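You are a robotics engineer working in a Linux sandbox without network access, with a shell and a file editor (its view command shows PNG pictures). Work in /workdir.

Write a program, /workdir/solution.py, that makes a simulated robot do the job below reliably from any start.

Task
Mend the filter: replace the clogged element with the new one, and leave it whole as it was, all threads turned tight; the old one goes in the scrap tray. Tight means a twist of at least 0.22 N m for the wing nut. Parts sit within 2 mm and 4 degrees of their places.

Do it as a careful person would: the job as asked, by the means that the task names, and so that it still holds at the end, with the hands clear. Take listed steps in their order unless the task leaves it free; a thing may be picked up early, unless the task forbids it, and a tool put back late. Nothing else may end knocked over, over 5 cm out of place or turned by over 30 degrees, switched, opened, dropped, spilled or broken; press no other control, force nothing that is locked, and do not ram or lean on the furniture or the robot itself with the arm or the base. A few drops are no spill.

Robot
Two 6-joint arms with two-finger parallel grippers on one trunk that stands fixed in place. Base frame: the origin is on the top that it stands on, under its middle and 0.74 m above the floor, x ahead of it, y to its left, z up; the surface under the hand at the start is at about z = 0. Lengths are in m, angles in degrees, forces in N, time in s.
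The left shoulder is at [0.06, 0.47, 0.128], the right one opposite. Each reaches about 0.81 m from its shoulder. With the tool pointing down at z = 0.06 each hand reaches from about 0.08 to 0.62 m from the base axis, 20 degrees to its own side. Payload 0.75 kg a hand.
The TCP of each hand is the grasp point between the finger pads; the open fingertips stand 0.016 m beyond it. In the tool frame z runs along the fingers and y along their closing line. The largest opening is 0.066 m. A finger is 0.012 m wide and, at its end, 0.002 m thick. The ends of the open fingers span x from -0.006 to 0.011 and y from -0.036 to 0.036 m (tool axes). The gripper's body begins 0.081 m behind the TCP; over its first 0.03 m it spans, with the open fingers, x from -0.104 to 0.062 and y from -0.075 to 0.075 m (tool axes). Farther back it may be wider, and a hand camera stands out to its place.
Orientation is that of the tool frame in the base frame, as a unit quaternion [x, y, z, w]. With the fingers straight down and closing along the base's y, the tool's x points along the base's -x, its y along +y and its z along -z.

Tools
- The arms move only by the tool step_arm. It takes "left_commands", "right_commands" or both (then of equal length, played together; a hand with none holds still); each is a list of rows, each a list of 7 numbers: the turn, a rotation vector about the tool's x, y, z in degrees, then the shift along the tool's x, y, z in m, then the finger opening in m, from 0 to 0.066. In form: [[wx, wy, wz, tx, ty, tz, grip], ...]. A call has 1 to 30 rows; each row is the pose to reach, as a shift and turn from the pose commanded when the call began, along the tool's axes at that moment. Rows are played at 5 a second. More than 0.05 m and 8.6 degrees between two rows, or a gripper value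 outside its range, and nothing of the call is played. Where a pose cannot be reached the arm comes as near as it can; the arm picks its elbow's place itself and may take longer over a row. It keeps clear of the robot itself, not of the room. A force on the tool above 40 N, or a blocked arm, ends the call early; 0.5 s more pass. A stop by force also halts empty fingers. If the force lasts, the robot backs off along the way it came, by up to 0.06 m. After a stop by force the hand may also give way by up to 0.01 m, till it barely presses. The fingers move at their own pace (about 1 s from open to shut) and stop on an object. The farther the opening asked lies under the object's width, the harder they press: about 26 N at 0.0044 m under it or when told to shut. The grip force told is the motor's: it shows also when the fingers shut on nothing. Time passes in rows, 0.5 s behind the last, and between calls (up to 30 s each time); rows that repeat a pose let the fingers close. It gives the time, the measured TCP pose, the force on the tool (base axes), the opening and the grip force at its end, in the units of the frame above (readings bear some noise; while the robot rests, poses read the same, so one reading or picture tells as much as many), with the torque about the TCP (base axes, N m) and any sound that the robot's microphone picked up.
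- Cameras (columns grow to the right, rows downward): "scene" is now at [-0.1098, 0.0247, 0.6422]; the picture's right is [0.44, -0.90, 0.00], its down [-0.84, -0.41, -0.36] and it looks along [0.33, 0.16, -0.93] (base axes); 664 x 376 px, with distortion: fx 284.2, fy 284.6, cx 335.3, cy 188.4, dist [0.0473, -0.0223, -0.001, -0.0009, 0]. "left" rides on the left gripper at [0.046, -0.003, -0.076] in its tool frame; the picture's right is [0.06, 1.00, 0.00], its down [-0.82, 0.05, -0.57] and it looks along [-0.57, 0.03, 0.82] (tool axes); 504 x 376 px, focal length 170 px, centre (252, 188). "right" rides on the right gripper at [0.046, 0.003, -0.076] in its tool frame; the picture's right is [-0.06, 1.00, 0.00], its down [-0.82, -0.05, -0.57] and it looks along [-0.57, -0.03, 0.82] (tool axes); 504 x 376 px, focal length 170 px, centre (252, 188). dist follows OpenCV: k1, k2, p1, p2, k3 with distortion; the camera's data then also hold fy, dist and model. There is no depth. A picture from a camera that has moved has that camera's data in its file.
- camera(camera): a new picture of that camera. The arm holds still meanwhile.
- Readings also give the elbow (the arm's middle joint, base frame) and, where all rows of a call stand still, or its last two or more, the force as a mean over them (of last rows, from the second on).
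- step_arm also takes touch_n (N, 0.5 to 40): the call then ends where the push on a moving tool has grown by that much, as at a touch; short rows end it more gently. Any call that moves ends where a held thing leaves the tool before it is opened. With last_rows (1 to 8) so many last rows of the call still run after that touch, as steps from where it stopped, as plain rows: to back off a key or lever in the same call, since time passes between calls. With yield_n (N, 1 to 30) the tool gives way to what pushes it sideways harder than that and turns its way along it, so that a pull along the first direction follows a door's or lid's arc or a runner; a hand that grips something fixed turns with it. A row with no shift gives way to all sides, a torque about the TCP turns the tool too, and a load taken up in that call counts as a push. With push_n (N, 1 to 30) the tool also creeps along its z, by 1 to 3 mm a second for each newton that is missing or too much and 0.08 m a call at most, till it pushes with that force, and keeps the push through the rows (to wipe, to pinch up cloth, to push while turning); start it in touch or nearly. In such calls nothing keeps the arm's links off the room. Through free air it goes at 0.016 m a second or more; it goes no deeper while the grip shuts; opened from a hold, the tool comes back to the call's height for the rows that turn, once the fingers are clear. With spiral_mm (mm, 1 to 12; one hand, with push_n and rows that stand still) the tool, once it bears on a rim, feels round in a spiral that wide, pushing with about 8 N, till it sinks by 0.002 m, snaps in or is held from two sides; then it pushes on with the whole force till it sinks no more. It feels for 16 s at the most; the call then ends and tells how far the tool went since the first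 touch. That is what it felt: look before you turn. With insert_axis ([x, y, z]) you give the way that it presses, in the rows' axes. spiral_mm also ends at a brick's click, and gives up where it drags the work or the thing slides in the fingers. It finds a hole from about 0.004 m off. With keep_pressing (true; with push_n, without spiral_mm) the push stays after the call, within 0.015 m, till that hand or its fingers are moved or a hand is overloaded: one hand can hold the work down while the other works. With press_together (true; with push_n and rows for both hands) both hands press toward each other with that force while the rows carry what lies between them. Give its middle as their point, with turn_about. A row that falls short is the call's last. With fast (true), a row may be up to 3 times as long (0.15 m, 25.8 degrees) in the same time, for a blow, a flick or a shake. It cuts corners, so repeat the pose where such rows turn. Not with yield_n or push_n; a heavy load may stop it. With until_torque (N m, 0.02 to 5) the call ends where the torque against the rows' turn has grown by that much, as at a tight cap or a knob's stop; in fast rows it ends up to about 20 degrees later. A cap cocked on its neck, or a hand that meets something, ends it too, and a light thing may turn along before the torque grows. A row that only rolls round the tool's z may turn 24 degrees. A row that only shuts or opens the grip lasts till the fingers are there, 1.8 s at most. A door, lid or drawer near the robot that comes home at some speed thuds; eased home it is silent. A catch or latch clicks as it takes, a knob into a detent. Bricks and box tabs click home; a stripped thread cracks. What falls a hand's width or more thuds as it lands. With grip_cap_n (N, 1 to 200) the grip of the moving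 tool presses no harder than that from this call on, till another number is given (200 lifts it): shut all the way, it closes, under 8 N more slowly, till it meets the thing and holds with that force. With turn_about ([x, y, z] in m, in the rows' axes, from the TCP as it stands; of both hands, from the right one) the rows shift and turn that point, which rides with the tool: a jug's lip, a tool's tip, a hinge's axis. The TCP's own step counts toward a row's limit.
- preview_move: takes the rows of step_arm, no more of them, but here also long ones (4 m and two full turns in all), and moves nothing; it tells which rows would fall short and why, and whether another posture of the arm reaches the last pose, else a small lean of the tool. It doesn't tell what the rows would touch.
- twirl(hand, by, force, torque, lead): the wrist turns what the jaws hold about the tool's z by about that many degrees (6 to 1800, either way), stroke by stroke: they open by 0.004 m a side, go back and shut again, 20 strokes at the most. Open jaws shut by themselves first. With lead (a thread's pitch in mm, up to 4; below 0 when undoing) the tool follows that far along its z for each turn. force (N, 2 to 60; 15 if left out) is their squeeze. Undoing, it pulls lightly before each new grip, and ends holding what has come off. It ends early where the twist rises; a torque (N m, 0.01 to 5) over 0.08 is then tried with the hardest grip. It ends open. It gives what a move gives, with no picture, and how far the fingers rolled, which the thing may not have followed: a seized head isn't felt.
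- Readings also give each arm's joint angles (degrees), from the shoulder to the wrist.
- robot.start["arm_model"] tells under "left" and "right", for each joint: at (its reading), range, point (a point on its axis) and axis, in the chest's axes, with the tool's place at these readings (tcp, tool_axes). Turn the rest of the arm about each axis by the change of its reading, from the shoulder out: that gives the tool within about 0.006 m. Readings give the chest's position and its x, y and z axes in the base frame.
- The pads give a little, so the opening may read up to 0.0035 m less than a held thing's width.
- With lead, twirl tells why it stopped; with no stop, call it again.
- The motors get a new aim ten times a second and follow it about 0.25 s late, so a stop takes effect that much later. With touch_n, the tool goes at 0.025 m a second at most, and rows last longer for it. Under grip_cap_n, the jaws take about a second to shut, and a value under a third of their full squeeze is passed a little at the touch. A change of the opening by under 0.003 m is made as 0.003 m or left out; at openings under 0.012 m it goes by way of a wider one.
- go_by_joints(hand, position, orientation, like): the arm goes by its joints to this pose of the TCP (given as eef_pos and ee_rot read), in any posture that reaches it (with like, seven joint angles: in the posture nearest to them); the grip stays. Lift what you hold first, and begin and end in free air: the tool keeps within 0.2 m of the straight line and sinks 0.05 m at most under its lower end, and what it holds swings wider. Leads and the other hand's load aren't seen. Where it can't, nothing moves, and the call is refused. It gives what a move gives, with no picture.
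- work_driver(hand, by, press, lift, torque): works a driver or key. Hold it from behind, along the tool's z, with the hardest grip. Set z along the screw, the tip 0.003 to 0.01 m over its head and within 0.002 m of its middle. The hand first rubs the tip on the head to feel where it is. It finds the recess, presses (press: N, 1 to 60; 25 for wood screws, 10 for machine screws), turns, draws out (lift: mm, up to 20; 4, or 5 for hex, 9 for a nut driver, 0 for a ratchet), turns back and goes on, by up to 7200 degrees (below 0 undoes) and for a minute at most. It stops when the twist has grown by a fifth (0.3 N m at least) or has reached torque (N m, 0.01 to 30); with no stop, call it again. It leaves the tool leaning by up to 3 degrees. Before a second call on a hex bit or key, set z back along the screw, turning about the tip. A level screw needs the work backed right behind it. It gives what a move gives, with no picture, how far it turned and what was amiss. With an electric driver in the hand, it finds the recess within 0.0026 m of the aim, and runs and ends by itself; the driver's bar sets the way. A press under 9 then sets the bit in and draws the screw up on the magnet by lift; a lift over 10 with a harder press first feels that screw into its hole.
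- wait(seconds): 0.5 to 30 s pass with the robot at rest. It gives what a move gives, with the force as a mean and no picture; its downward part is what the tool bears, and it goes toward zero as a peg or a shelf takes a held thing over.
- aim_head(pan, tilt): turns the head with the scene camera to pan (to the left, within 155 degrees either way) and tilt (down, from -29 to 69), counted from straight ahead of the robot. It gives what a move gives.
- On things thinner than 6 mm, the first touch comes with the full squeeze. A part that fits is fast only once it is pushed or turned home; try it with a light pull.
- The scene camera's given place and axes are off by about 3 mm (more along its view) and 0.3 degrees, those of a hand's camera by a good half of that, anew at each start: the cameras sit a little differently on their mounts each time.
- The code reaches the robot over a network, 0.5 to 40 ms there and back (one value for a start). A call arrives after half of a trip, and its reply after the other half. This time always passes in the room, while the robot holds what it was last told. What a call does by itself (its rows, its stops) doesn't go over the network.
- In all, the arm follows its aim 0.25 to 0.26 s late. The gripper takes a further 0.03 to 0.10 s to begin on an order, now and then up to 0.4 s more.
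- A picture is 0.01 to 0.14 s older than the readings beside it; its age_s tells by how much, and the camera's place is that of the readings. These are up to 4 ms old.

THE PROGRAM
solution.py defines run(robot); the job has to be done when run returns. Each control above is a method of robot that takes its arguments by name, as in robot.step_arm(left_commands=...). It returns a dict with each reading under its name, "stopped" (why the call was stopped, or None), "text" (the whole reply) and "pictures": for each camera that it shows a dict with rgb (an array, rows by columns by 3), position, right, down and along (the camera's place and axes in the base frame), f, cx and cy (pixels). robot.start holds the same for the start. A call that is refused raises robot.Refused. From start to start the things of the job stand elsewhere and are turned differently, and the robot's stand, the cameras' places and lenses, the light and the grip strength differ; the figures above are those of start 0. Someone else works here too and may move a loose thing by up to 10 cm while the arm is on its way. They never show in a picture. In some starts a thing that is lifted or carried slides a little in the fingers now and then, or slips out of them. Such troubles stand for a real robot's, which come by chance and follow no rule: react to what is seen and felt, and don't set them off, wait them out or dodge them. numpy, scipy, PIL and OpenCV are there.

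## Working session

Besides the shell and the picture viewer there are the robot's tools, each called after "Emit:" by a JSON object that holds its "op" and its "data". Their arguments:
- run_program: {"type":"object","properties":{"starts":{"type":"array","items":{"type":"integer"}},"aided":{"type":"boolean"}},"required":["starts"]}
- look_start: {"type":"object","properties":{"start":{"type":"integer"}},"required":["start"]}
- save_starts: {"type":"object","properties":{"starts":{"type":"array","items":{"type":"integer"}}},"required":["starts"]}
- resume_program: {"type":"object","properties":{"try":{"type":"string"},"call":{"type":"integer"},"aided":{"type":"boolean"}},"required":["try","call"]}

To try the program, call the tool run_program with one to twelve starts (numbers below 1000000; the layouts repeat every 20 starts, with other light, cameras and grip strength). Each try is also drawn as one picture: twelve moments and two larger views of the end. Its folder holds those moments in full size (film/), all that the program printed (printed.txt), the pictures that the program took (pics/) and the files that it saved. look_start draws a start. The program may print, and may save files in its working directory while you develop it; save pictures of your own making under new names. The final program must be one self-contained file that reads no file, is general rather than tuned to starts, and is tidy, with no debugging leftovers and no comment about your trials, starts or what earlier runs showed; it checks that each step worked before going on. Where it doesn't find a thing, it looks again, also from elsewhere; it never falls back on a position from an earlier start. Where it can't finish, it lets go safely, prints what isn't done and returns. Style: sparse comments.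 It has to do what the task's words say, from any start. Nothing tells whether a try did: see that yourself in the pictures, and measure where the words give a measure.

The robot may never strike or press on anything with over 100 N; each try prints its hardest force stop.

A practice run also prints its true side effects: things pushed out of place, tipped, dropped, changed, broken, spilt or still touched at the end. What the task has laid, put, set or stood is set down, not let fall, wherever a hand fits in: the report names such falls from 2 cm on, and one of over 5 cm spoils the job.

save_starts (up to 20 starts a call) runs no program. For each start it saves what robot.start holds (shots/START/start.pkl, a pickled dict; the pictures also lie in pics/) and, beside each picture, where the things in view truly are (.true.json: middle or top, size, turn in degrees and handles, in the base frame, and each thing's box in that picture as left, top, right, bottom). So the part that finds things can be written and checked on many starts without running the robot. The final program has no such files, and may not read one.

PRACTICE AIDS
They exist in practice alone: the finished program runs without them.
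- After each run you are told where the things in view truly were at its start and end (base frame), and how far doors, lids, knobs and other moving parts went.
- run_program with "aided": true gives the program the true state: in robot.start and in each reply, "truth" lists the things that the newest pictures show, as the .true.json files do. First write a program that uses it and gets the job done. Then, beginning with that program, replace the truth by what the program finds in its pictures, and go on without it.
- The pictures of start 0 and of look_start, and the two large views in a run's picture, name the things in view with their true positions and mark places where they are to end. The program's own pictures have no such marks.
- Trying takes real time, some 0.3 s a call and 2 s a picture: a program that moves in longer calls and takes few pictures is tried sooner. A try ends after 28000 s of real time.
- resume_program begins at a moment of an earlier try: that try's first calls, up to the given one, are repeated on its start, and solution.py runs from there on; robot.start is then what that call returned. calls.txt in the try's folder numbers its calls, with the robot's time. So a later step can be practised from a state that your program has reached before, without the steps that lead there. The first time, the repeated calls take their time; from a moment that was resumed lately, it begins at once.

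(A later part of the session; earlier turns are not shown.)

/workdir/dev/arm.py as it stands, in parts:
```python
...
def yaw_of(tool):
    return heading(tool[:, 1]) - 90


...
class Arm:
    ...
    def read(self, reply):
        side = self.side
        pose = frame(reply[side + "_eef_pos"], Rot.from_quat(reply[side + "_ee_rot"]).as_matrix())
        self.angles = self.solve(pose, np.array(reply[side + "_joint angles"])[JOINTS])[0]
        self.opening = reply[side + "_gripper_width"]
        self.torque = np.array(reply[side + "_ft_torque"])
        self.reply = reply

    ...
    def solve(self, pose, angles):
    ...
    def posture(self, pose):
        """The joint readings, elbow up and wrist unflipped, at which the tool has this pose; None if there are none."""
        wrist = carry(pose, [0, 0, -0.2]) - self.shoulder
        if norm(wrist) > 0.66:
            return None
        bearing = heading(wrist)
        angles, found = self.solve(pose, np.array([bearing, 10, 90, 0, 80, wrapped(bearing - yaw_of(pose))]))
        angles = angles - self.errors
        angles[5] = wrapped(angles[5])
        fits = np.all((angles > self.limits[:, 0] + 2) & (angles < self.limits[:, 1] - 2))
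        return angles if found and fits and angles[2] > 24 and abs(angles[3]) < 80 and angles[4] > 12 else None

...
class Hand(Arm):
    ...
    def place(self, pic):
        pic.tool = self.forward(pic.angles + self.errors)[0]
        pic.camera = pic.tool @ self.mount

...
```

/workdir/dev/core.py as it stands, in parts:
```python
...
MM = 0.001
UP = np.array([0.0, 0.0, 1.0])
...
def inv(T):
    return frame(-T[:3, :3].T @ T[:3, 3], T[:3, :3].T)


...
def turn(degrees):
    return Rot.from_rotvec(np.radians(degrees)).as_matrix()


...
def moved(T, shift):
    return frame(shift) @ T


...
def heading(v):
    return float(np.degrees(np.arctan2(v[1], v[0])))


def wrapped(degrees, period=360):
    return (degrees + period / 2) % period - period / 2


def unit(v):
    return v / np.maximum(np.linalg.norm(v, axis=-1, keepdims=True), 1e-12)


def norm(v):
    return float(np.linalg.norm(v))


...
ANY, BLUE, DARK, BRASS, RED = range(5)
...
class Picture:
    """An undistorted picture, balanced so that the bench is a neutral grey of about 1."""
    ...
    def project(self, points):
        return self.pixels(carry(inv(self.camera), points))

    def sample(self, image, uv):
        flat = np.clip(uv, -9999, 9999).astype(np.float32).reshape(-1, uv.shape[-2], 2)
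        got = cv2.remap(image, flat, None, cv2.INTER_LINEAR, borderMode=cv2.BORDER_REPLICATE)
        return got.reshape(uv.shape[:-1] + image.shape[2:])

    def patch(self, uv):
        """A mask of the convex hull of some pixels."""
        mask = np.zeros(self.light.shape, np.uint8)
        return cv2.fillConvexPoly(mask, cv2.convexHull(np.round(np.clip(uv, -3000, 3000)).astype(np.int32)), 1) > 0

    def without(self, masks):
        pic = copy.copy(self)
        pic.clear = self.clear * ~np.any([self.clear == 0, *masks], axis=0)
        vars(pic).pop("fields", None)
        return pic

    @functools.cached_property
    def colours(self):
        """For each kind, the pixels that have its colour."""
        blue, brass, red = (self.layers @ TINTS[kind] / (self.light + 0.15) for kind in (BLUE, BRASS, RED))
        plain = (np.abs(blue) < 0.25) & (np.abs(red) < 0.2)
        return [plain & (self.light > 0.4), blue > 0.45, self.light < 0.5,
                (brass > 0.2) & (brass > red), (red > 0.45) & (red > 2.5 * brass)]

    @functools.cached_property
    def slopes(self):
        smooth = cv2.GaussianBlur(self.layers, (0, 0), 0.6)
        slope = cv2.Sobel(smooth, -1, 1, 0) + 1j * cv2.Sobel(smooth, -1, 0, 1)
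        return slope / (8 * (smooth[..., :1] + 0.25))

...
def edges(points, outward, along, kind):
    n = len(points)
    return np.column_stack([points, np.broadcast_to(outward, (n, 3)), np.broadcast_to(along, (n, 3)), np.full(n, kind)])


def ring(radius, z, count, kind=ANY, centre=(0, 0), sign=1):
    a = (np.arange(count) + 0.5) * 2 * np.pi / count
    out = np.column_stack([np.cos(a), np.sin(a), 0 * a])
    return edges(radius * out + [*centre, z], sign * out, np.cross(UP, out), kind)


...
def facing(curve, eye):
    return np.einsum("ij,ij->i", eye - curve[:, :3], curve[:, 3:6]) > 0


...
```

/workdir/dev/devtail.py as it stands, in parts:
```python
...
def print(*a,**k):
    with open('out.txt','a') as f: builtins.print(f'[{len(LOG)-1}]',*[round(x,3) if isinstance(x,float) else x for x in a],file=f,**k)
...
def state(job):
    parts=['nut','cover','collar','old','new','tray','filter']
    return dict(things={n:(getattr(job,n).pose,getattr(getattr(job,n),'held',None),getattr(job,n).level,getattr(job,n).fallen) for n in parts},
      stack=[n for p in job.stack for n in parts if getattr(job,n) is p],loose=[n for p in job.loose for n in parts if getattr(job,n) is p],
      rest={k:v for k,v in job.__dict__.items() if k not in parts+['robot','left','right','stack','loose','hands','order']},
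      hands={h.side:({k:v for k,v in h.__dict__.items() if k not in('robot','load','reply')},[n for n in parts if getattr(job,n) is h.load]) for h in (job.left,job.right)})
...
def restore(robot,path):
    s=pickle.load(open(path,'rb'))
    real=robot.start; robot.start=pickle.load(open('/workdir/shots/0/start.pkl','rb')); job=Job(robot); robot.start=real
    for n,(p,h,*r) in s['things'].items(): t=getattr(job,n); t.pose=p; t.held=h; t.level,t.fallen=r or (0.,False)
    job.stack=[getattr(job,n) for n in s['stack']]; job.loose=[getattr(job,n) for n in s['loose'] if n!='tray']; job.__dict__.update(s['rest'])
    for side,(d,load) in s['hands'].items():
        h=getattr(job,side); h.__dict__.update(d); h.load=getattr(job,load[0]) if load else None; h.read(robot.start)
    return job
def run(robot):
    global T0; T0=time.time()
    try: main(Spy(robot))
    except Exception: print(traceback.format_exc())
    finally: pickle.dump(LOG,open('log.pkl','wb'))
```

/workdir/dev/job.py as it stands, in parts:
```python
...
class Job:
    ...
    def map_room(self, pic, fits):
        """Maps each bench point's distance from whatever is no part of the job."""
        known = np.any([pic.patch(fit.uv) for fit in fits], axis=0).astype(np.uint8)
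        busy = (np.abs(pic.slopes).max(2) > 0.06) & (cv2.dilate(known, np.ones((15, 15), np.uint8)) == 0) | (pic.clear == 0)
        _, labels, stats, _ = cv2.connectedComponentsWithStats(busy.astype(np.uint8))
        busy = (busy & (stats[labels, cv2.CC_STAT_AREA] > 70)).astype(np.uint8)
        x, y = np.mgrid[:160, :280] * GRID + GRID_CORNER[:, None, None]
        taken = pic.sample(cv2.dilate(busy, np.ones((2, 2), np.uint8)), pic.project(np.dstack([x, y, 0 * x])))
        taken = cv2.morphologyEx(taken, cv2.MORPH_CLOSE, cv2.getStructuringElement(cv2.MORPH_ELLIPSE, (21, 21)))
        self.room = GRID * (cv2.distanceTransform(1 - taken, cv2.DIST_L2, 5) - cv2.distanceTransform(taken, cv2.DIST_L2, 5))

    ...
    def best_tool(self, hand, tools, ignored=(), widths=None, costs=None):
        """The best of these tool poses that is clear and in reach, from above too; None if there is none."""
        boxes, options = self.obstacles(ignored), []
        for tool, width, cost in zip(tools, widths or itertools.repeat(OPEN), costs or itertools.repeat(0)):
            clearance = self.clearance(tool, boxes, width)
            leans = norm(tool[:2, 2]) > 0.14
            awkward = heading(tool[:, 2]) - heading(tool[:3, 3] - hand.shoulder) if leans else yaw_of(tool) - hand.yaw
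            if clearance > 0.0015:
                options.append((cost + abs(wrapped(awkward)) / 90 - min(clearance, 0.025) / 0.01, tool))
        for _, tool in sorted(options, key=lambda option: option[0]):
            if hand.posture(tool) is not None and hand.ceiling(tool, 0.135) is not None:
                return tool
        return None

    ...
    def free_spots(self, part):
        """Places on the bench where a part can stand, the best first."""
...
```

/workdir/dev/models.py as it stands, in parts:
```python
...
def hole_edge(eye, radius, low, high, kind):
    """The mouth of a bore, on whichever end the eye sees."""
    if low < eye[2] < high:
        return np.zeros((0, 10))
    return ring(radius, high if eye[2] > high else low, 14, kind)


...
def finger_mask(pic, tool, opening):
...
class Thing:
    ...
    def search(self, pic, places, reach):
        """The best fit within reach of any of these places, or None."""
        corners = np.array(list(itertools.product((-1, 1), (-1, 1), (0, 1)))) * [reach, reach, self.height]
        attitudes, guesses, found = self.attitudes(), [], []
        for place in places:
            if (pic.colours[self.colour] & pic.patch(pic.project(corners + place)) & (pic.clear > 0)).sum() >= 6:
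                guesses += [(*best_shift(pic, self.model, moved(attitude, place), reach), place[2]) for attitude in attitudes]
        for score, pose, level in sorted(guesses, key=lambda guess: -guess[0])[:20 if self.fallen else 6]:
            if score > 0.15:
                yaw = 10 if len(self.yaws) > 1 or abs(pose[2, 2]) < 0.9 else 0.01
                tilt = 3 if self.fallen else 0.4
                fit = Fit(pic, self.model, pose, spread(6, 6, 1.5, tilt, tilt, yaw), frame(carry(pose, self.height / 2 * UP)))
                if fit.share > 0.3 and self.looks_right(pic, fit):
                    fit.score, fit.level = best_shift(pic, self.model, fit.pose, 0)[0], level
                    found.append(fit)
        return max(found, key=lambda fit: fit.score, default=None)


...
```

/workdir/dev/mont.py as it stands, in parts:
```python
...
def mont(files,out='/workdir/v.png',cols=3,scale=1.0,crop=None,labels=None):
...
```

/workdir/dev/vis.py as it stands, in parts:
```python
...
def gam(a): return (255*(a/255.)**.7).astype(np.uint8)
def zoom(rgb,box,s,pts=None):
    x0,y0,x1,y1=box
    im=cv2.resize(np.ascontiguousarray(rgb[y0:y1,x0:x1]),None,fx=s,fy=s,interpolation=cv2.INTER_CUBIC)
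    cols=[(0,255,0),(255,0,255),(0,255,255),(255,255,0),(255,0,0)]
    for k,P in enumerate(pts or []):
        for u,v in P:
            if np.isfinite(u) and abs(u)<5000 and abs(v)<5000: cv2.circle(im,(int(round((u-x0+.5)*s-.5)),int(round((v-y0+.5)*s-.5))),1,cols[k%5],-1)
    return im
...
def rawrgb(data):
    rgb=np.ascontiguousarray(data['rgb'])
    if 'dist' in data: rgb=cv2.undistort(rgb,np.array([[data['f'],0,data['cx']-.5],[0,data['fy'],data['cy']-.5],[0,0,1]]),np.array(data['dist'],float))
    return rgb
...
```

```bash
        for hand, pitch in itertools.product(self.hands, PITCHES):
            if self.tool_at(hand, self.old, self.tray.spot, pitch) is not None:
                return hand, pitch
        raise Trouble("neither hand reaches the scrap tray")

    def standing(self, hand, spot, yaw, tilt=0):
        """The tool pose that rests the load on a spot, upright or tilted by so much toward the yaw."""
        part, tool = hand.load, pointing_down([0, 0, 0], yaw)
        tool = frame(axes=swing((tool @ part.held)[:3, 2], turn([0, 0, yaw]) @ turn([0, tilt, 0]) @ UP)) @ tool
        tool = part.resting((tool @ part.held)[:3, :3], spot) @ inv(part.held)
        return moved(tool, max(0, spot[2] - carry(tool, TIPS)[:, 2].min()) * UP)

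    def putting(self, hand, spot, tilt=0):
        """The best tool pose for resting the load on a spot. Laid flat, its foot must not point at the shoulder."""
        tools = [self.standing(hand, spot, yaw, tilt) for yaw in YAWS]
        outward = unit(spot - hand.shoulder * [1, 1, 0])
        tools = [tool for tool in tools if abs(tilt) < 45 or (tool @ hand.load.held)[:3, 2] @ outward < 0.1]
        return self.best_tool(hand, tools, widths=[hand.span] * len(tools))

    def free_spots(self, part):
        """Places on the bench where a part can stand, the best first."""
        spots = np.array(places_around(self.filter.spot, 0.4, 0.01))
        distance = np.linalg.norm(spots - self.filter.spot, axis=1)
        margins = [self.room_at(spots) - 0.085, distance - 0.135]
        for thing in [self.tray] + self.loose:
            wanted = thing.radius + part.radius + (0.02 if thing is self.tray else 0.06)
            margins.append(np.linalg.norm((spots - thing.spot)[:, :2], axis=1) - wanted)
        margin = np.min(margins, axis=0)
        cost = distance - 8 * np.minimum(margin, 0) - np.minimum(margin, 0.02)
        return [spots[i] for i in np.argsort(cost) if margin[i] > -0.035]

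    def parking(self, hand, taker, pitch):
        """A spot, yaw and tilt for the load, where the taker can get it with this pitch.

        From a small tilt it rocks upright; where that can't be had, it is laid flat for another grip.
        """
        part = hand.load
        lean, limit = part.lean(part.held), 0.5 if hand is taker is self.right else 0.55
        spots = [spot for spot in self.free_spots(part) if 0.24 < norm((spot - hand.shoulder)[:2]) < limit + 0.003 * min(abs(lean), 40)]
        handy = [spot for spot in spots if 0.24 < norm((spot - taker.shoulder)[:2]) < limit + 0.003 * pitch]
        for tilt in np.sign(lean) * np.array([0, 10, 20] + [30] * (part.height < 0.03) + [90]):
            for spot in handy[:40] + spots[:20] if abs(lean - tilt) < 70 else ():
                tool = self.putting(hand, spot, tilt)
                if tool is not None and (not any(spot is other for other in handy) or self.tool_at(taker, part, spot, pitch) is not None):
                    return spot, yaw_of(tool), tilt
        raise Trouble(f"there is no room on the bench for the {part.name}")

    # Taking and putting

    def withdraw(self, hand):
        if norm(gap(hand.pose, hand.rest)[:3]) > 0.05:
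            hand.travel(hand.rest)

    def use(self, hand):
        self.withdraw(self.left if hand is self.right else self.right)
        if not hand.calibrated:
            self.calibrate(hand)

    def close_on(self, hand, part):
        width = part.span(inv(hand.pose) @ part.pose) if part in self.loose else part.width
        hand.set_grip(0)
        print("  closed", part.name, hand.opening, width, (inv(hand.pose) @ part.pose)[:3, 3] * 1000)  # DEV
        if abs(hand.opening - width) > 4 * MM:
            raise Trouble(f"the fingers missed the {part.name}")
        held = inv(hand.pose) @ part.pose
        if part.two_way and held[2, 2] > 0:
            held = held @ frame(part.height * UP, turn([180, 0, 0]))
        if part.fallen:
            held = frame(axes=swing(held[:3, 2], unit(held[:3, 2] * [1, 0, 1]))) @ held
        part.held = moved(held, [0, -carry(held, part.grip * UP)[1], 0])
        hand.load, hand.span = part, hand.opening

    def let_go(self, hand, opening=None):
        hand.follow([hand.angles], hold=0, free=False)
        part, hand.load = hand.load, None
        part.pose = hand.pose @ part.held
        hand.set_grip(opening or opening_for(hand.span))

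    def rise(self, hand):
        """Backs straight up to the travelling height, and makes the commanded pose known again."""
        top = hand.ceiling(hand.pose)
        if top is not None and top[2, 3] > hand.pose[2, 3]:
            hand.glide(top)
        if not hand.command_known and hand.posture(hand.command) is not None:
            hand.jump(hand.command)

    def fetch(self, part, hand, pitch=0):
        """Picks up a loose part, with this hand if it can, or else what is in its way."""
        self.survey()
        helpers = sorted(self.hands, key=lambda helper: helper is not hand)
        for helper in helpers:
            if self.grasp(helper, part, pitch) is not None:
                return self.take_from_bench(helper, part, pitch)
        for helper, other in itertools.product(helpers, self.loose):
            if self.grasp(helper, part, pitch, [other]) is not None and self.grasp(helper, other, 0) is not None:
                return self.take_from_bench(helper, other, 0)
        raise Trouble(f"neither hand can get at the {part.name}")

    def take_from_bench(self, hand, part, pitch):
        """Looks at a part from above and from close by, and lifts it, unless it has been moved meanwhile."""
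        self.use(hand)
        hand.grip = OPEN
        tool = self.grasp(hand, part, pitch)
        for height in (0.08, 0.028):
            top = carry(part.pose, part.hull)[:, 2].max()
            view = None if part.stands else self.best_tool(hand, [pointing_down([*part.spot[:2], top + height], yaw_of(tool))], [part])
            hand.travel(at_height(tool, min(top + height, hand.ceiling(tool)[2, 3])) if view is None else view)
            fit = self.spot_thing(hand.look(), part)
            if fit is None and height < 0.05 and not part.fallen:
                return
            if fit is None:
                self.loose.remove(part)
                raise Trouble(f"the {part.name} isn't where it was")
            before, part.pose, part.level = part.spot, fit.pose, fit.level
            print("  seen", part.name, round(fit.score, 2), round(fit.share, 2), (part.spot - before) * 1000, untwist(fit.pose) * K)  # DEV
            before, tool = tool, self.grasp(hand, part, pitch, near=tool)
            if tool is None or norm(gap(before, tool)[:2]) > 0.025:
                return
        hand.grip = opening_for(part.span(inv(tool) @ part.pose))
        above = at_height(tool, hand.pose[2, 3])
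        if norm(gap(hand.pose, above)[3:]) > 25:
            hand.travel(above)
        hand.settle(above, within=2 * MM)
        hand.glide(tool, step=0.01, touch_n=15)
        hand.settle(tool)
        part.fallen = not part.stands
        self.close_on(hand, part)
        self.loose.remove(part)
        hand.glide(hand.ceiling(hand.pose))

    def go_over_rod(self):
        hand = self.right
        self.use(hand)
        hand.grip = OPEN
        hand.travel(pointing_down(self.filter.spot + OVER_ROD * UP, hand.yaw))
        self.check_top()

    def take_from_rod(self, part, pitch):
        hand = self.right
        self.go_over_rod()
        tool = self.best_tool(hand, [part.gripped(part.pose, yaw, pitch) for yaw in YAWS], [self.filter])
        if tool is None:
            raise Trouble(f"there is no room to take the {part.name}")
        hand.settle(at_height(tool, hand.pose[2, 3]), within=2 * MM)
        hand.glide(tool, step=0.012, touch_n=15)
        hand.settle(tool)
        self.close_on(hand, part)
        self.stack.remove(part)
        self.unseated = False
        hand.glide(moved(hand.pose, (ROD_TOP + 0.012 - part.pose[2, 3]) * UP), step=0.012, free=False)
        hand.glide(hand.ceiling(hand.pose))

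    def lower(self, hand, tool, within):
        """Lowers the load till the tool has this pose, pressing lightly. Returns whether it got there."""
        for beyond in (0.005, 0.007, 0.01):
            hand.glide(moved(tool, -beyond * UP), step=0.005, free=False, touch_n=14)
            print("  lowered", gap(tool, hand.pose)[:3] * 1000, hand.reply[hand.side + "_ft_force"])  # DEV
            if hand.pose[2, 3] < tool[2, 3] + within:
                return True
        return False

    def set_down(self, hand, spot, yaw, tilt=0):
        part = hand.load
        if not self.lower(hand, self.standing(hand, spot, yaw, tilt), 3.5 * MM):
            self.sight_load(hand)
            if carry(hand.pose @ part.held, part.hull)[:, 2].min() > spot[2] + 6 * MM:
                raise Trouble(f"something is in the way under the {part.name}")
        self.let_go(hand)
        part.level, self.regrip = spot[2], False
        if abs(tilt) < 45:
            part.pose = frame(spot, swing(part.pose[:3, 2], UP) @ part.pose[:3, :3])
        self.loose.append(part)
        self.rise(hand)

    def park(self, hand):
        part = hand.load
        self.survey()
        spot, yaw, tilt = self.parking(hand, *(self.grip_for_tray() if part is self.old else (self.right, 0)))
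        print("park", part.name, spot, yaw, tilt, part.lean(part.held))  # DEV
        hand.travel(self.standing(hand, spot + 0.025 * UP, yaw, tilt))
        self.sight_load(hand)
        self.set_down(hand, spot, yaw, tilt)

    def scrap(self, hand):
        """Stands the load in the scrap tray, or on the bench if this grip doesn't reach the tray."""
        part, tray = hand.load, self.tray
        self.survey()
        for _ in range(4):
            inward = unit((hand.shoulder - tray.spot) * [1, 1, 0])
            for spot in (tray.spot + TRAY_FLOOR * UP + step * inward for step in (0, 0.012)):
                tool = self.putting(hand, spot)
                if tool is not None:
                    break
            else:
                return self.park(hand)
            hand.travel(moved(tool, 0.045 * UP))
            fit = self.spot_thing(self.sight_load(hand)[0], tray)
            print("  tray", fit and (fit.score, fit.share, gap(tray.pose, fit.pose) * K))  # DEV
            if fit is None:
                self.survey()
                continue
            shift = gap(tray.pose, fit.pose)[:3] * [1, 1, 0]
            tray.pose = upright(tray.spot + shift, heading(fit.pose[:, 0]))
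            if norm(shift) < 0.012:
                self.set_down(hand, spot + shift, yaw_of(tool))
                self.scrapped = True
                return
        raise Trouble("the scrap tray can't be made out")

    def foot(self, hand):
        return (hand.pose @ hand.load.held)[:3, 3]

    def slide_on(self, *depths):
        """Puts the load over the rod and lowers its foot to these heights in turn, feeling for the hole where it catches."""
        hand, part, axis = self.right, self.right.load, self.filter.spot
        hand.travel(self.standing(hand, axis + (ROD_TOP + 0.02) * UP, hand.yaw))
        if not self.sight_load(hand)[1] or abs(part.lean(part.held)) > (5 if part is self.nut else 20):
            raise Trouble(f"the {part.name} doesn't sit well in the fingers")
        above = self.standing(hand, axis + (ROD_TOP + 0.007) * UP, hand.yaw)
        hand.glide(above, hold=3)
        hand.settle(above, part.held[:3, 3], (0.45 if part is self.nut else 0.8) * MM)
        print("  aimed", (self.foot(hand) - axis) * 1000, turn_of((hand.pose @ part.held)[:3, :3]))  # DEV
        for depth in depths:
            for attempt in range(3):
                if attempt == 1:
                    self.sight_load(hand)
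                elif attempt == 2:
                    hand.play([hand.command] * 3, push_n=8, spiral_mm=4)
                    print("  spiral", (self.foot(hand) - axis) * 1000, hand.reply["text"][-300:])  # DEV
                left = self.foot(hand)[2] - depth
                if left < 1.2 * MM or self.lower(hand, moved(hand.pose, -left * UP), 1.2 * MM):
                    break
            else:
                raise Trouble(f"the {part.name} doesn't go onto the rod")

    def mount(self, part):
        hand = self.right
        self.slide_on(0.044 if part is self.cover else ROD_TOP - 0.005, part.seat)
        self.let_go(hand)
        self.stack.append(part)
        hand.glide(at_height(hand.pose, OVER_ROD))
        self.check_top()
        self.rise(hand)

    # The nut

    def grip_nut(self, way, look):
        """Grips the hub where the wrist has most room to turn that way. Returns how far it can turn."""
        hand, nut = self.right, self.nut
        hand.grip = NUT_OPENING
        for looked in range(1 + look):
            if looked:
                self.check_top()
            roll = hand.angles[5] + wrapped(yaw_of(hand.pose) - heading(nut.pose[:, 0]), 180)
            roll = way * (wrapped(way * roll + ROLL_LIMIT - 90, 180) - ROLL_LIMIT + 90) - hand.angles[5]
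            if abs(roll) > 5:
                hand.roll(roll)
            tool = nut.gripped(nut.pose, yaw_of(hand.pose))
            if looked == look or gap(hand.pose, tool)[2] < -0.01:
                if abs(gap(hand.pose, tool)[2]) > 2 * MM:
                    hand.glide(tool, step=0.01)
                hand.settle(tool, [0, 0, 0.012], 1.8 * MM)
        self.close_on(hand, nut)
        return min(180, ROLL_LIMIT - way * hand.angles[5])

    def release_nut(self):
        self.let_go(self.right, NUT_OPENING)
        self.nut.pose = upright(self.nut.pose[:3, 3], heading(self.nut.pose[:, 0]))

    def unscrew(self):
        hand, nut = self.right, self.nut
        self.go_over_rod()
        self.tight = False
        if nut.pose[2, 3] < nut.seat + 2 * MM:
            self.filter.pose[:2, 3] = nut.pose[:2, 3]
        for stroke in range(24):
            angle = self.grip_nut(-1, stroke % 3 == 0 or stroke == 1)
            height = hand.pose[2, 3]
            hand.roll(-angle, rise=6 * MM)
            print("stroke", round(angle), (hand.pose[2, 3] - height) * 1000, self.foot(hand)[2] * 1000, hand.reply["right_ft_force"], hand.torque, hand.reply["clock"])  # DEV
            if hand.pose[2, 3] > height + 2.5 * MM and self.foot(hand)[2] > THREAD_START - MM:
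                hand.glide(moved(hand.pose, 0.012 * UP), step=0.004, free=False, touch_n=8)
                if hand.pose[2, 3] > height + 0.01:
                    self.stack.remove(nut)
                    self.unseated = False
                    return self.rise(hand)
            self.release_nut()
        raise Trouble("the wing nut doesn't come off")

    def start_nut(self):
        hand, nut = self.right, self.nut
        self.slide_on(THREAD_START)
        self.stack.append(nut)
        self.tight = False
        hand.roll(min(200, ROLL_LIMIT - hand.angles[5]), rise=-3 * MM, until_torque=0.2)
        self.release_nut()

    def tighten(self):
        hand, nut = self.right, self.nut
        if norm(hand.pose[:3, 3] - nut.middle) > 0.02:
            self.go_over_rod()
        drags, late, jams = [0.12], False, 0
        for stroke in range(18):
            angle = self.grip_nut(1, late or jams > 0 or stroke % 2 == 0)
            late = late or nut.pose[2, 3] < nut.seat + 2.2 * MM
            stopped = hand.roll(angle, rise=-2 * MM, speed=8 if late else 22.5, until_torque=0.2)
            print("stroke", round(angle), late, self.foot(hand)[2] * 1000, hand.reply["right_ft_force"], hand.torque, hand.reply["clock"])  # DEV
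            if not late:
                jams = jams + 1 if stopped else 0
                drags += [] if stopped else [hand.torque[2]]
            # The hub slips in the fingers till the wings bear on them; from there on the twist rises.
            while stopped and late and not self.tight and hand.angles[5] < ROLL_LIMIT:
                hand.follow([hand.angles + [0, 0, 0, 0, 0, step] for step in (1.5, 3)], hold=3, free=False)
                self.tight = hand.torque[2] > np.median(drags) + 0.33
                print("  proof", hand.angles[5], hand.torque, np.median(drags))  # DEV
            self.release_nut()
            if self.tight:
                self.check_top()
                return self.rise(hand)
            if jams == 3:
                break
        self.unseated = True
        raise Trouble("the wing nut doesn't run down the rod")

    # The whole

    def get_ready(self):
        for hand in self.hands[::-1]:
            hand.jump(hand.rest)
        self.first_survey()
        self.calibrate(self.right)

    @property
    def due(self):
        """The part that goes onto the rod next; None if the filter is whole or something has to come off first."""
        count = len(self.stack)
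        return self.order[count] if count < 4 and self.stack == self.order[:count] and not self.unseated else None

    def deliver(self, hand):
        part = hand.load
        held_well = hand is self.right and abs(part.lean(part.held)) < 8 and hand.span < part.width + 0.005
        if part is self.old and not self.regrip:
            self.scrap(hand)
        elif part is not self.due or self.regrip or not held_well:
            self.park(hand)
        elif part is self.nut:
            self.start_nut()
        else:
            self.mount(part)

    def take_off(self, part):
        if part is self.nut:
            return self.unscrew()
        hand, pitch = self.right, 0
        if part is self.old:
            self.survey()
            hand, pitch = self.grip_for_tray()
        self.take_from_rod(part, pitch if hand is self.right else 0)

    def old_in_tray(self):
        return self.old in self.loose and np.all(np.abs(carry(inv(self.tray.pose), self.old.middle)[:2]) < [0.045, 0.06])

    def step(self):
        """Does the next thing that is due. Returns False if there is none."""
        loaded = [hand for hand in self.hands if hand.load]
        lost = [part for part in [self.old] + self.order if part not in self.stack + self.loose]
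        if not self.right.calibrated:
            self.get_ready()
        elif loaded:
            self.deliver(loaded[0])
        elif lost:
            self.find(lost[0])
        elif astray := [part for part in self.loose if norm((part.spot - self.filter.spot)[:2]) < 0.06]:
            self.fetch(astray[0], self.right)
        elif self.due:
            self.fetch(self.due, self.right)
        elif self.stack != self.order or self.unseated:
            self.take_off(self.stack[-1])
        elif not self.tight:
            self.tighten()
        elif not self.scrapped:
            self.fetch(self.old, *self.grip_for_tray())
        else:
            for hand in self.hands:
                self.withdraw(hand)
            self.survey()
            self.scrapped = self.old_in_tray()
            return not self.scrapped
        return True

    def back_off(self):
        """Gets the hands clear after a trouble. What they hold is then put down for a new grip."""
        for hand in self.hands:
            if hand.load in self.stack:
                self.release_nut()
            elif hand.load:
                self.regrip = True
            else:
                hand.set_grip(max(hand.grip, opening_for(hand.opening)))
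            self.rise(hand)

    def give_up(self):
        for hand in self.hands:
            if hand.load:
                hand.glide(at_height(hand.pose, 0.01), step=0.005, free=False, touch_n=14)
                self.let_go(hand)
            self.rise(hand)
            self.withdraw(hand)

    def undone(self):
        tasks = [f"the {part.name} isn't fitted" for part in self.order if part not in self.stack or self.old in self.stack]
        return tasks + ["the wing nut isn't tight"] * (not self.tight) + ["the clogged element isn't in the scrap tray"] * (not self.scrapped)


def run(robot):
    job = Job(robot)
    work(robot, job)  # DEV
def work(robot, job):  # DEV
    troubles, troubled = 0, False
    for _ in range(80):
        try:
            if troubled:
                job.back_off()
            troubled = False
            if not job.step():
                print("The filter is mended and the clogged element is in the scrap tray.")
                return
            mark(job, f"{_:02d}")  # DEV
        except (Trouble, robot.Refused) as trouble:
            print(f"Trouble: {trouble}.")
            troubles, troubled = troubles + 1, True
            mark(job, f"{_:02d}t")  # DEV
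            if troubles > 12:
                break
    try:
        job.give_up()
    except (Trouble, robot.Refused) as trouble:
        print(f"Trouble: {trouble}.")
    print(f"Not done: {'; '.join(job.undone())}.")
'''
open('dev/job.py','w').write(head+find+cal+rest)
def sub(path, old, new, count=1):
    s=open(path).read(); assert s.count(old)>=1,(path,old); open(path,'w').write(s.replace(old,new,count))
sub('dev/job.py','TRAY_FLOOR = 0.004','NUT_OPENING = 0.058\nTRAY_FLOOR = 0.004')
sub('dev/models.py','''

def base_edges''','''NUT_HULL = np.vstack([ring(8.5 * MM, z * MM, 36)[:, :3] for z in (0, 10.8)] + [np.array(list(itertools.product((-20, 20), (-2, 2), (0.5, 19.3)))) * MM])
NUT_FALLS = [turn_of(turn([tilt, 0, 0]) @ turn([0, 0, roll])) for tilt, roll in ((90, 0), (90, 19), (90, -19), (90, 90), (127, 0), (180, 0))]


def base_edges''')
# dev tail
s=open('dev/devtail.py').read()
s=s[:s.index('def steps(job')]
s=s.replace("parts+['robot','left','right','stack','loose']","parts+['robot','left','right','stack','loose','hands','order']")
s=s.replace("things={n:(getattr(job,n).pose,getattr(getattr(job,n),'held',None)) for n in parts}","things={n:(getattr(job,n).pose,getattr(getattr(job,n),'held',None),getattr(job,n).level,getattr(job,n).fallen) for n in parts}")
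s=s.replace("for n,(p,h) in s['things'].items(): getattr(job,n).pose=p; getattr(job,n).held=h","for n,(p,h,*r) in s['things'].items(): t=getattr(job,n); t.pose=p; t.held=h; t.level,t.fallen=r or (0.,False)")
s=s.replace("job.loose=[getattr(job,n) for n in s['loose']]","job.loose=[getattr(job,n) for n in s['loose'] if n!='tray']")
s=s.replace("h.load=getattr(job,load[0]) if load else None","h.load=getattr(job,load[0]) if load else None; h.read(robot.start)")
open('dev/devtail.py','w').write(s)
open('dev/e11.py','w').write("def main(robot):\n    work(robot,Job(robot))\n")
EOF
./mk e11 && cat > dev/t2.py <<'EOF'
from vis import *
import builtins
L=pickle.load(open('/workdir/runs/018_start13/log.pkl','rb'))
src=open('/workdir/dev/devtail.py').read()
exec(src[src.index('def state(job)'):src.index('def run(robot)')])
class R: start=L[0][1]
job=restore(R,'/workdir/runs/014_start13/state_03.pkl'); H=job.right
print([p.name for p in job.loose],[p.name for p in job.stack])
ims=[]
for i,part,tr in ((17,job.cover,(.123,-.271)),(19,job.cover,(.123,-.271)),(21,job.cover,(.123,-.271)),(36,job.nut,(.329,-.312)),(38,job.nut,(.329,-.312)),(118,job.new,(.221,.014)),(120,job.new,(.221,.014)),(122,job.new,(.221,.014))):
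    o=L[i][1]; cam=list(o['pictures'])[0]; pic=Picture(o['pictures'][cam])
    if cam=='scene': pic.camera=moved(pic.camera,job.scene_shift)
    else:
        for j in range(i,0,-1):
            if 'right_eef_pos' in L[j][1]: H.read(L[j][1]); break
        pic.angles=H.solve(pic.camera@inv(H.given_mount),H.angles)[0]; H.place(pic); pic.clear[finger_mask(pic,pic.tool,H.opening)]=0
    part.fallen=True; t=time.time()
    fit=part.search(pic,job.places(np.array([*tr,0])+[.02,-.03,0],0.15),0.025)
    print(i,cam,part.name,round(time.time()-t,1),fit and (round(fit.score,2),round(fit.share,2),carry(fit.pose,part.height/2*UP)*1000,fit.pose[:3,2],heading(fit.pose[:,2])))
    if fit: ims.append(showfit(fit,size=300))
    if fit and cam!='scene':
        part.pose=fit.pose; t=time.time(); tool=job.grasp(H,part,0)
        if tool is None: print('  no grasp'); continue
        held=inv(tool)@part.pose; print('  grasp',round(time.time()-t,1),tool[:3,3]*1000,tool[:3,2],yaw_of(tool),H.posture(tool),part.lean(held),part.span(held))
        if part.two_way and held[2,2]>0: held=held@frame(part.height*UP,turn([180,0,0]))
        part.held=held; H.load=part; H.span=part.span(held); job.loose.remove(part); t=time.time()
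        spot,yaw,tilt=job.parking(H,H,0); T=job.standing(H,spot,yaw,tilt); print('  park',round(time.time()-t,1),spot,yaw,tilt,T[:3,3]*1000,T[:3,2],H.posture(T))
        job.loose.append(part); H.load=None
cv2.imwrite('v.png',mont(ims,4)[...,::-1])
EOF
cat dev/mont.py; ./py dev/t2.py
```

```text
import sys
from PIL import Image, ImageDraw
def mont(files,out='/workdir/v.png',cols=3,scale=1.0,crop=None,labels=None):
    ims=[Image.open(f).convert('RGB') if isinstance(f,str) else Image.fromarray(f) for f in files]
    if crop: ims=[i.crop(crop) for i in ims]
    ims=[i.resize((int(i.width*scale),int(i.height*scale)),Image.LANCZOS) for i in ims]
    w=max(i.width for i in ims); h=max(i.height for i in ims)
    cols=min(cols,len(ims))
    W=Image.new('RGB',(w*cols,h*((len(ims)+cols-1)//cols)))
    for k,i in enumerate(ims):
        l=labels[k] if labels else (files[k].split('/')[-1] if isinstance(files[k],str) else str(k))
        ImageDraw.Draw(i).text((3,3),l,fill=(255,255,0))
        W.paste(i,(w*(k%cols),h*(k//cols)))
    W.save(out)
if __name__=='__main__':
    mont(sys.argv[3:],cols=int(sys.argv[1]),scale=float(sys.argv[2]))
['new element', 'wing nut', 'cover', 'collar'] ['clogged element']
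17 scene cover 9.7 (0.55, 0.37, array([ 127.44, -280.11,   27.79]), array([-0.87, -0.5 ,  0.04]), -150.13709725402427)
19 right cover 27.2 (0.64, 0.57, array([ 127.28, -265.74,   29.9 ]), array([ 0.78,  0.62, -0.07]), 38.76857417129988)
  grasp 0.0 [ 133.26 -260.94   36.32] [-0.6  -0.48 -0.64] -141.23142582870014 [  57.65   19.61  118.22   14.07   90.3  -167.32] -43.83322742809375 0.05529769286169782
  park 0.0 [ 0.19 -0.15  0.  ] -75.00000000000003 -0.0 [ 192.74 -153.6    46.21] [-0.18  0.67 -0.72] [ 47.24   0.11 141.65  75.28  37.33  59.29]
21 right cover 54.2 (0.66, 0.52, array([ 126.5 , -264.56,   28.02]), array([ 0.78,  0.62, -0.01]), 38.650949490176096)
  grasp 0.0 [ 132.48 -259.77   34.45] [-0.6  -0.48 -0.64] -141.3490505098239 [  57.8    19.95  118.16   14.28   90.   -167.22] -40.81303079042655 0.055289106670751986
  park 0.0 [ 0.19 -0.15  0.  ] -75.00000000000003 -0.0 [ 192.64 -153.22   46.57] [-0.17  0.63 -0.76] [ 48.8   -0.61 140.35  68.93  35.62  66.71]
36 scene wing nut 2.5 (0.57, 0.68, array([ 338.19, -316.39,    7.13]), array([ 0.45,  0.66, -0.6 ]), 55.70407586730677)
38 right wing nut 6.1 (0.61, 0.58, array([ 330.53, -309.45,   20.1 ]), array([ 0.13,  0.99, -0.03]), 82.36294563227163)
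  grasp 0.0 [ 331.55 -301.86   26.53] [-0.1  -0.76 -0.64] -97.63705436772835 [ 47.54  30.66 100.24 -26.23  92.91 154.75] -41.68470310377646 0.01693768429966032
  park 0.7 [ 0.33 -0.21  0.  ] -120.00000000000003 -10.0 [ 328.32 -211.46   21.34] [ 0.26  0.45 -0.85] [ 37.76   3.56 136.54  49.74  15.12 111.96]
118 scene new element 1.1 (0.64, 0.75, array([221.2 ,  17.01,  19.67]), array([ 0.97,  0.25, -0.05]), 14.6452131124223)
120 right new element 2.0 (0.51, 0.66, array([216.56,  16.15,  20.42]), array([ 0.96,  0.26, -0.03]), 15.308784997613305)
  grasp 0.0 [211.74  14.83  29.08] [ 0.48  0.13 -0.87] 15.308784997613301 [ 83.03  29.84  90.6  -35.84  52.85  88.32] -58.46761995862897 0.039355996925827454
  park 0.7 [ 0.19 -0.15  0.  ] -30.00000000000003 -10.0 [ 197.43 -150.65   37.62] [-0.65  0.37 -0.66] [ 42.43  19.06 117.73  48.92  70.71  43.63]
122 right new element 9.3 (0.58, 0.66, array([216.2 ,  16.19,  21.39]), array([ 0.96,  0.27, -0.03]), 15.448296895207275)
  grasp 0.0 [211.38  14.86  30.05] [ 0.48  0.13 -0.87] 15.448296895207278 [ 83.07  29.71  90.63 -35.79  52.88  88.14] -58.465454626204405 0.039351283596944064
  park 0.7 [ 0.19 -0.15  0.  ] -30.000000000000043 -10.0 [ 197.43 -150.65   37.62] [-0.65  0.37 -0.66] [ 42.43  19.06 117.73  48.92  70.71  43.64]Traceback (most recent call last):
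    format = EXTENSION[ext]
             ~~~~~~~~~^^^^^
KeyError: ''

The above exception was the direct cause of the following exception:

Traceback (most recent call last):
  File "/workdir/dev/t2.py", line 29, in <module>
    cv2.imwrite('v.png',mont(ims,4)[...,::-1])
                        ~~~~^^^^^^^
  File "/workdir/dev/mont.py", line 14, in mont
    W.save(out)
    ~~~~~~^^^^^
ValueError: unknown file extension: 
```

```bash
cd /workdir && cat > dev/ed.py <<'EOF'
def sub(path, old, new, count=1):
    path='/workdir/dev/'+path+'.py'
    s=open(path).read(); assert s.count(old)>=1,(path,old); open(path,'w').write(s.replace(old,new,count))
EOF
./py - <<'EOF'
from ed import sub
sub('arm','abs(angles[3]) < 80 and angles[4] > 12','abs(angles[3]) < 72 and angles[4] > 25')
sub('job','''        spots = [spot for spot in self.free_spots(part) if 0.24 < norm((spot - hand.shoulder)[:2]) < limit + 0.003 * min(abs(lean), 40)]
''','''        spots = [spot for spot in self.free_spots(part) if 0.24 < norm((spot - hand.shoulder)[:2]) - 0.003 * min(abs(lean), 40) < limit]
''')
sub('job','''            awkward = heading(tool[:, 2]) - heading(tool[:3, 3] - hand.shoulder) if leans else yaw_of(tool) - hand.yaw
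            if clearance > 0.0015:
                options.append((cost + abs(wrapped(awkward)) / 90 - min(clearance, 0.025) / 0.01, tool))''','''            awkward = 1.5 * wrapped(heading(tool[:, 2]) - heading(tool[:3, 3] - hand.shoulder)) if leans else wrapped(yaw_of(tool) - hand.yaw)
            if clearance > 0.0015:
                options.append((cost + abs(awkward) / 90 - min(clearance, 0.025) / 0.01, tool))''')
sub('models','''            if (pic.colours[self.colour] & pic.patch(pic.project(corners + place)) & (pic.clear > 0)).sum() >= 6:''','''            region = pic.patch(pic.project(corners + place)) & (pic.clear > 0)
            if pic.colours[self.colour][region].sum() >= 6 and pic.busy[region].sum() >= 12:''')
sub('core','''    @functools.cached_property
    def fields(self):''','''    @functools.cached_property
    def busy(self):
        return np.abs(self.slopes).max(2) > 0.06

    @functools.cached_property
    def fields(self):''')
sub('job','busy = (np.abs(pic.slopes).max(2) > 0.06) & (cv2','busy = pic.busy & (cv2')
sub('t2',"cv2.imwrite('v.png',mont(ims,4)[...,::-1])","mont(ims,cols=4)")
EOF
./py dev/t2.py
```

```text
['new element', 'wing nut', 'cover', 'collar'] ['clogged element']
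17 scene cover 2.6 (0.55, 0.37, array([ 127.44, -280.11,   27.79]), array([-0.87, -0.5 ,  0.04]), -150.13709725402427)
19 right cover 7.0 (0.64, 0.57, array([ 127.28, -265.74,   29.9 ]), array([ 0.78,  0.62, -0.07]), 38.76857417129988)
  grasp 0.0 [ 133.26 -260.94   36.32] [-0.6  -0.48 -0.64] -141.23142582870014 [  57.65   19.61  118.22   14.07   90.3  -167.32] -43.83322742809375 0.05529769286169782
  park 0.0 [ 0.17 -0.13  0.  ] -150.0 -0.0 [ 164.95 -130.37   46.21] [ 0.6   0.35 -0.72] [ 93.08   3.38 137.09 -71.34  40.96 -59.37]
21 right cover 13.6 (0.66, 0.52, array([ 126.5 , -264.56,   28.02]), array([ 0.78,  0.62, -0.01]), 38.650949490176096)
  grasp 0.0 [ 132.48 -259.77   34.45] [-0.6  -0.48 -0.64] -141.3490505098239 [  57.8    19.95  118.16   14.28   90.   -167.22] -40.81303079042655 0.055289106670751986
  park 0.0 [ 0.17 -0.13  0.  ] -75.00000000000003 -0.0 [ 172.64 -133.22   46.57] [-0.17  0.63 -0.76] [ 55.11  -0.08 139.65  71.49  31.85  69.44]
36 scene wing nut 2.4 (0.57, 0.68, array([ 338.19, -316.39,    7.13]), array([ 0.45,  0.66, -0.6 ]), 55.70407586730677)
38 right wing nut 5.9 (0.61, 0.58, array([ 330.53, -309.45,   20.1 ]), array([ 0.13,  0.99, -0.03]), 82.36294563227163)
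  grasp 0.0 [ 331.55 -301.86   26.53] [-0.1  -0.76 -0.64] -97.63705436772835 [ 47.54  30.66 100.24 -26.23  92.91 154.75] -41.68470310377646 0.01693768429966032
  park 0.6 [ 0.33 -0.21  0.  ] -105.0 -10.0 [ 329.59 -211.98   21.34] [ 0.14  0.51 -0.85] [ 32.79   5.77 133.32  53.63  25.99  91.56]
118 scene new element 0.9 (0.64, 0.75, array([221.2 ,  17.01,  19.67]), array([ 0.97,  0.25, -0.05]), 14.6452131124223)
120 right new element 1.9 (0.51, 0.66, array([216.56,  16.15,  20.42]), array([ 0.96,  0.26, -0.03]), 15.308784997613305)
  grasp 0.0 [211.74  14.83  29.08] [ 0.48  0.13 -0.87] 15.308784997613301 [ 83.03  29.84  90.6  -35.84  52.85  88.32] -58.46761995862897 0.039355996925827454
  park 0.6 [ 0.17 -0.13  0.  ] -30.00000000000003 -10.0 [ 177.43 -130.65   37.62] [-0.65  0.37 -0.66] [ 46.91  19.04 117.76  51.48  68.35  45.69]
122 right new element 6.3 (0.58, 0.66, array([216.2 ,  16.19,  21.39]), array([ 0.96,  0.27, -0.03]), 15.448296895207275)
  grasp 0.0 [211.38  14.86  30.05] [ 0.48  0.13 -0.87] 15.448296895207278 [ 83.07  29.71  90.63 -35.79  52.88  88.14] -58.465454626204405 0.039351283596944064
  park 0.6 [ 0.17 -0.13  0.  ] -30.000000000000043 -10.0 [ 177.43 -130.65   37.62] [-0.65  0.37 -0.66] [ 46.91  19.04 117.76  51.47  68.35  45.69]
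```

View /workdir/v.png

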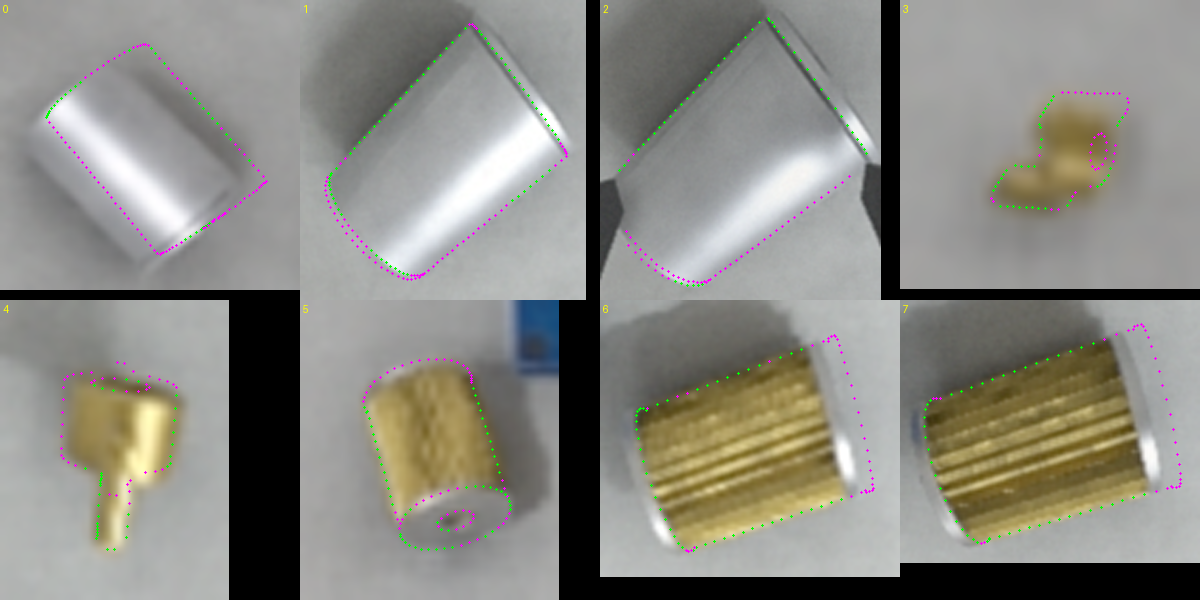

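```bash
cd /workdir && cat > dev/t3.py <<'EOF'
from vis import *
L=pickle.load(open('/workdir/runs/018_start13/log.pkl','rb'))
src=open('/workdir/dev/devtail.py').read()
exec(src[src.index('def state(job)'):src.index('def run(robot)')])
class R: start=L[0][1]
job=restore(R,'/workdir/runs/014_start13/state_03.pkl'); H=job.right
def getpic(i):
    o=L[i][1]; cam=list(o['pictures'])[0]; pic=Picture(o['pictures'][cam])
    if cam=='scene': pic.camera=moved(pic.camera,job.scene_shift)
    else:
        for j in range(i,0,-1):
            if 'right_eef_pos' in L[j][1]: H.read(L[j][1]); break
        pic.angles=H.solve(pic.camera@inv(H.given_mount),H.angles)[0]; H.place(pic); pic.clear[finger_mask(pic,pic.tool,H.opening)]=0
    return pic
if __name__=='__main__':
    ims=[]
    for i,c,hd,r,ln in ((21,(.123,-.271,.0277),38,.0277,.078),(19,(.123,-.271,.0277),38,.0277,.078),(122,(.221,.014,.0205),15,.0205,.056)):
        pic=getpic(i); a=turn([0,0,hd])[:,0]; s=np.arange(-ln/2-.006,ln/2+.006,.001)
        e=unit(np.cross(np.cross(a,pic.camera[:3,3]-c),a))
        for ang in (-25,20):
            P=np.array(c)+turn(a*ang)@e*r+s[:,None]*a
            v=pic.sample(pic.layers,pic.project(P)[None])[0]
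            k=np.r_[0:17,len(s)-17:len(s)]
            if ang<0: print(i,' '.join(f'{x*1000:4.0f}' for x in s[k]))
            print('  ',' '.join(f'{x*100:4.0f}' for x in (v[k,0] if ln>.06 else v[k,1])))
    for i in (1,17,5):
        if 'pictures' in L[i][1] and L[i][1]['pictures']:
            pic=getpic(i); ctr=job.cover.middle if i<10 else np.array([.123,-.271,.028]); u,v=pic.project(ctr).astype(int)
            ims.append(zoom(gam(rawrgb(pic.data)),(max(u-40,0),max(v-40,0),u+40,v+40),5))
    mont(ims,cols=3)
EOF
./py dev/t3.py
```

```text
21  -45  -44  -43  -42  -41  -40  -39  -38  -37  -36  -35  -34  -33  -32  -31  -30  -29   28   29   30   31   32   33   34   35   36   37   38   39   40   41   42   43   44
     88   88   88   89   88   87   84   85   85   79   93  122  120   89   63   71   72  106  106  106  106  107  107  107  107  107  107  107  107  107  108  107  102   93
     81   80   79   78   77   76   75   73   71   67   57   73   78   68   43   66   72   68   67   65   63   61   60   59   57   53   46   38   32   28   25   24   23   23
19  -45  -44  -43  -42  -41  -40  -39  -38  -37  -36  -35  -34  -33  -32  -31  -30  -29   28   29   30   31   32   33   34   35   36   37   38   39   40   41   42   43   44
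     82   81   80   78   77   77   78   78   78   96  133  151  138  116  127  149  154  125  125  125  126  127  128  128  127  127  127  128  128  129  126  117  102   91
     77   77   75   73   73   71   70   69   68   64   70   78   75   62   63   75   77   79   79   78   78   78   77   77   77   78   78   78   78   78   80   84   87   89
122  -34  -33  -32  -31  -30  -29  -28  -27  -26  -25  -24  -23  -22  -21  -20  -19  -18   17   18   19   20   21   22   23   24   25   26   27   28   29   30   31   32   33
      2    2    2    2    2    3    2    2    3    1   -9  -21  -29  -33  -36  -38  -40  -40  -39  -37  -37  -37  -36  -32  -20   -8   -3   -1   -1    0    0    1    1    1
      2    2    2    2    2    2    1    1   -1   -2   -5  -13  -21  -24  -25  -27  -29  -34  -34  -32  -31  -28  -25  -18   -7    2    4    3    1    0    1    1    0    0
```

View /workdir/v.png

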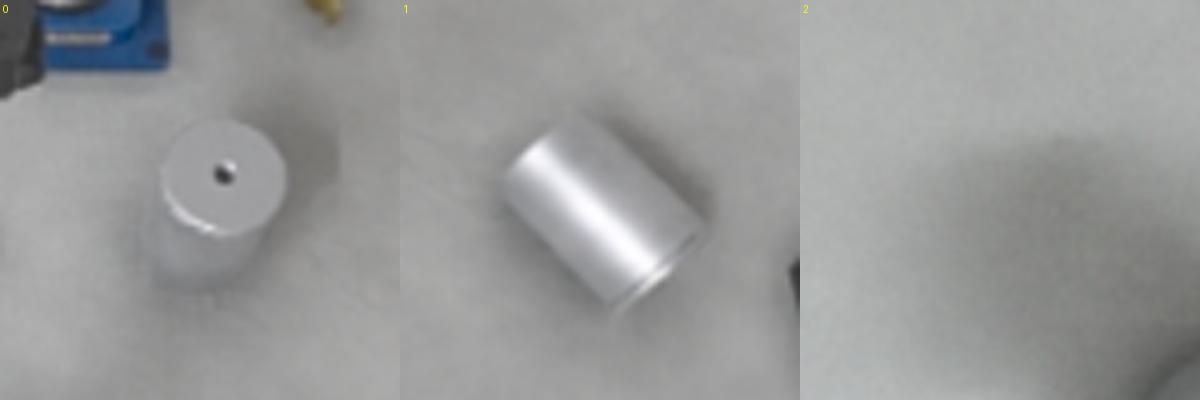

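```bash
cd /workdir && ./py - <<'EOF'
from ed import sub
sub('models','''    groove = ring(r + rr, 73.2 * MM, 70)
    return np.vstack([outline, groove[facing(groove, eye)]])
''','''    seam = 0.0065 * norm(eye)
    return np.vstack([outline, band(eye, r + rr, 73 * MM - seam, 73 * MM + seam, DARK)])
''')
sub('models','''    return np.vstack([curve[~np.any(hidden, axis=0)], hole_edge(eye, hole, z0, zh, DARK)])
''','''    caps = [band(eye, pleats, 4.3 * MM, 51.7 * MM, kind)] if abs(eye[2] - z3 / 2) < 0.8 * norm(eye[:2]) else []
    return np.vstack([curve[~np.any(hidden, axis=0)], hole_edge(eye, hole, z0, zh, DARK), *caps])
''')
sub('models','''def box_outline''','''def band(eye, radius, low, high, kind):
    """The near borders of a coloured band round an upright cylinder."""
    rim = ring(radius, 0, 36, kind)
    rim = rim[facing(rim, eye)]
    return np.vstack([edges(rim[:, :3] + z * UP, up * UP, rim[:, 6:9], kind) for z, up in ((low, -1), (high, 1))])


def box_outline''')
EOF
./py dev/t2.py | grep -v "^  "
```

```text
['new element', 'wing nut', 'cover', 'collar'] ['clogged element']
17 scene cover 5.4 (0.55, 0.37, array([ 127.44, -280.11,   27.79]), array([-0.87, -0.5 ,  0.04]), -150.13709725402427)
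19 right cover 10.8 (0.67, 0.7, array([ 123.96, -268.33,   30.08]), array([-0.78, -0.62, -0.01]), -141.38217674301464)
21 right cover 14.8 (0.65, 0.56, array([ 126.24, -264.73,   28.33]), array([ 0.78,  0.63, -0.04]), 38.946180943403526)
36 scene wing nut 3.0 (0.57, 0.68, array([ 338.19, -316.39,    7.13]), array([ 0.45,  0.66, -0.6 ]), 55.70407586730677)
38 right wing nut 6.8 (0.61, 0.58, array([ 330.53, -309.45,   20.1 ]), array([ 0.13,  0.99, -0.03]), 82.36294563227163)
118 scene new element 1.6 (0.64, 0.74, array([221.21,  16.87,  19.51]), array([ 0.96,  0.26, -0.02]), 15.231417315634474)
120 right new element 3.0 (0.55, 0.68, array([220.54,  17.3 ,  20.43]), array([ 0.96,  0.27, -0.01]), 15.754434659740715)
122 right new element 11.5 (0.6, 0.79, array([220.71,  17.54,  20.98]), array([0.97, 0.26, 0.01]), 14.98048786201053)
```

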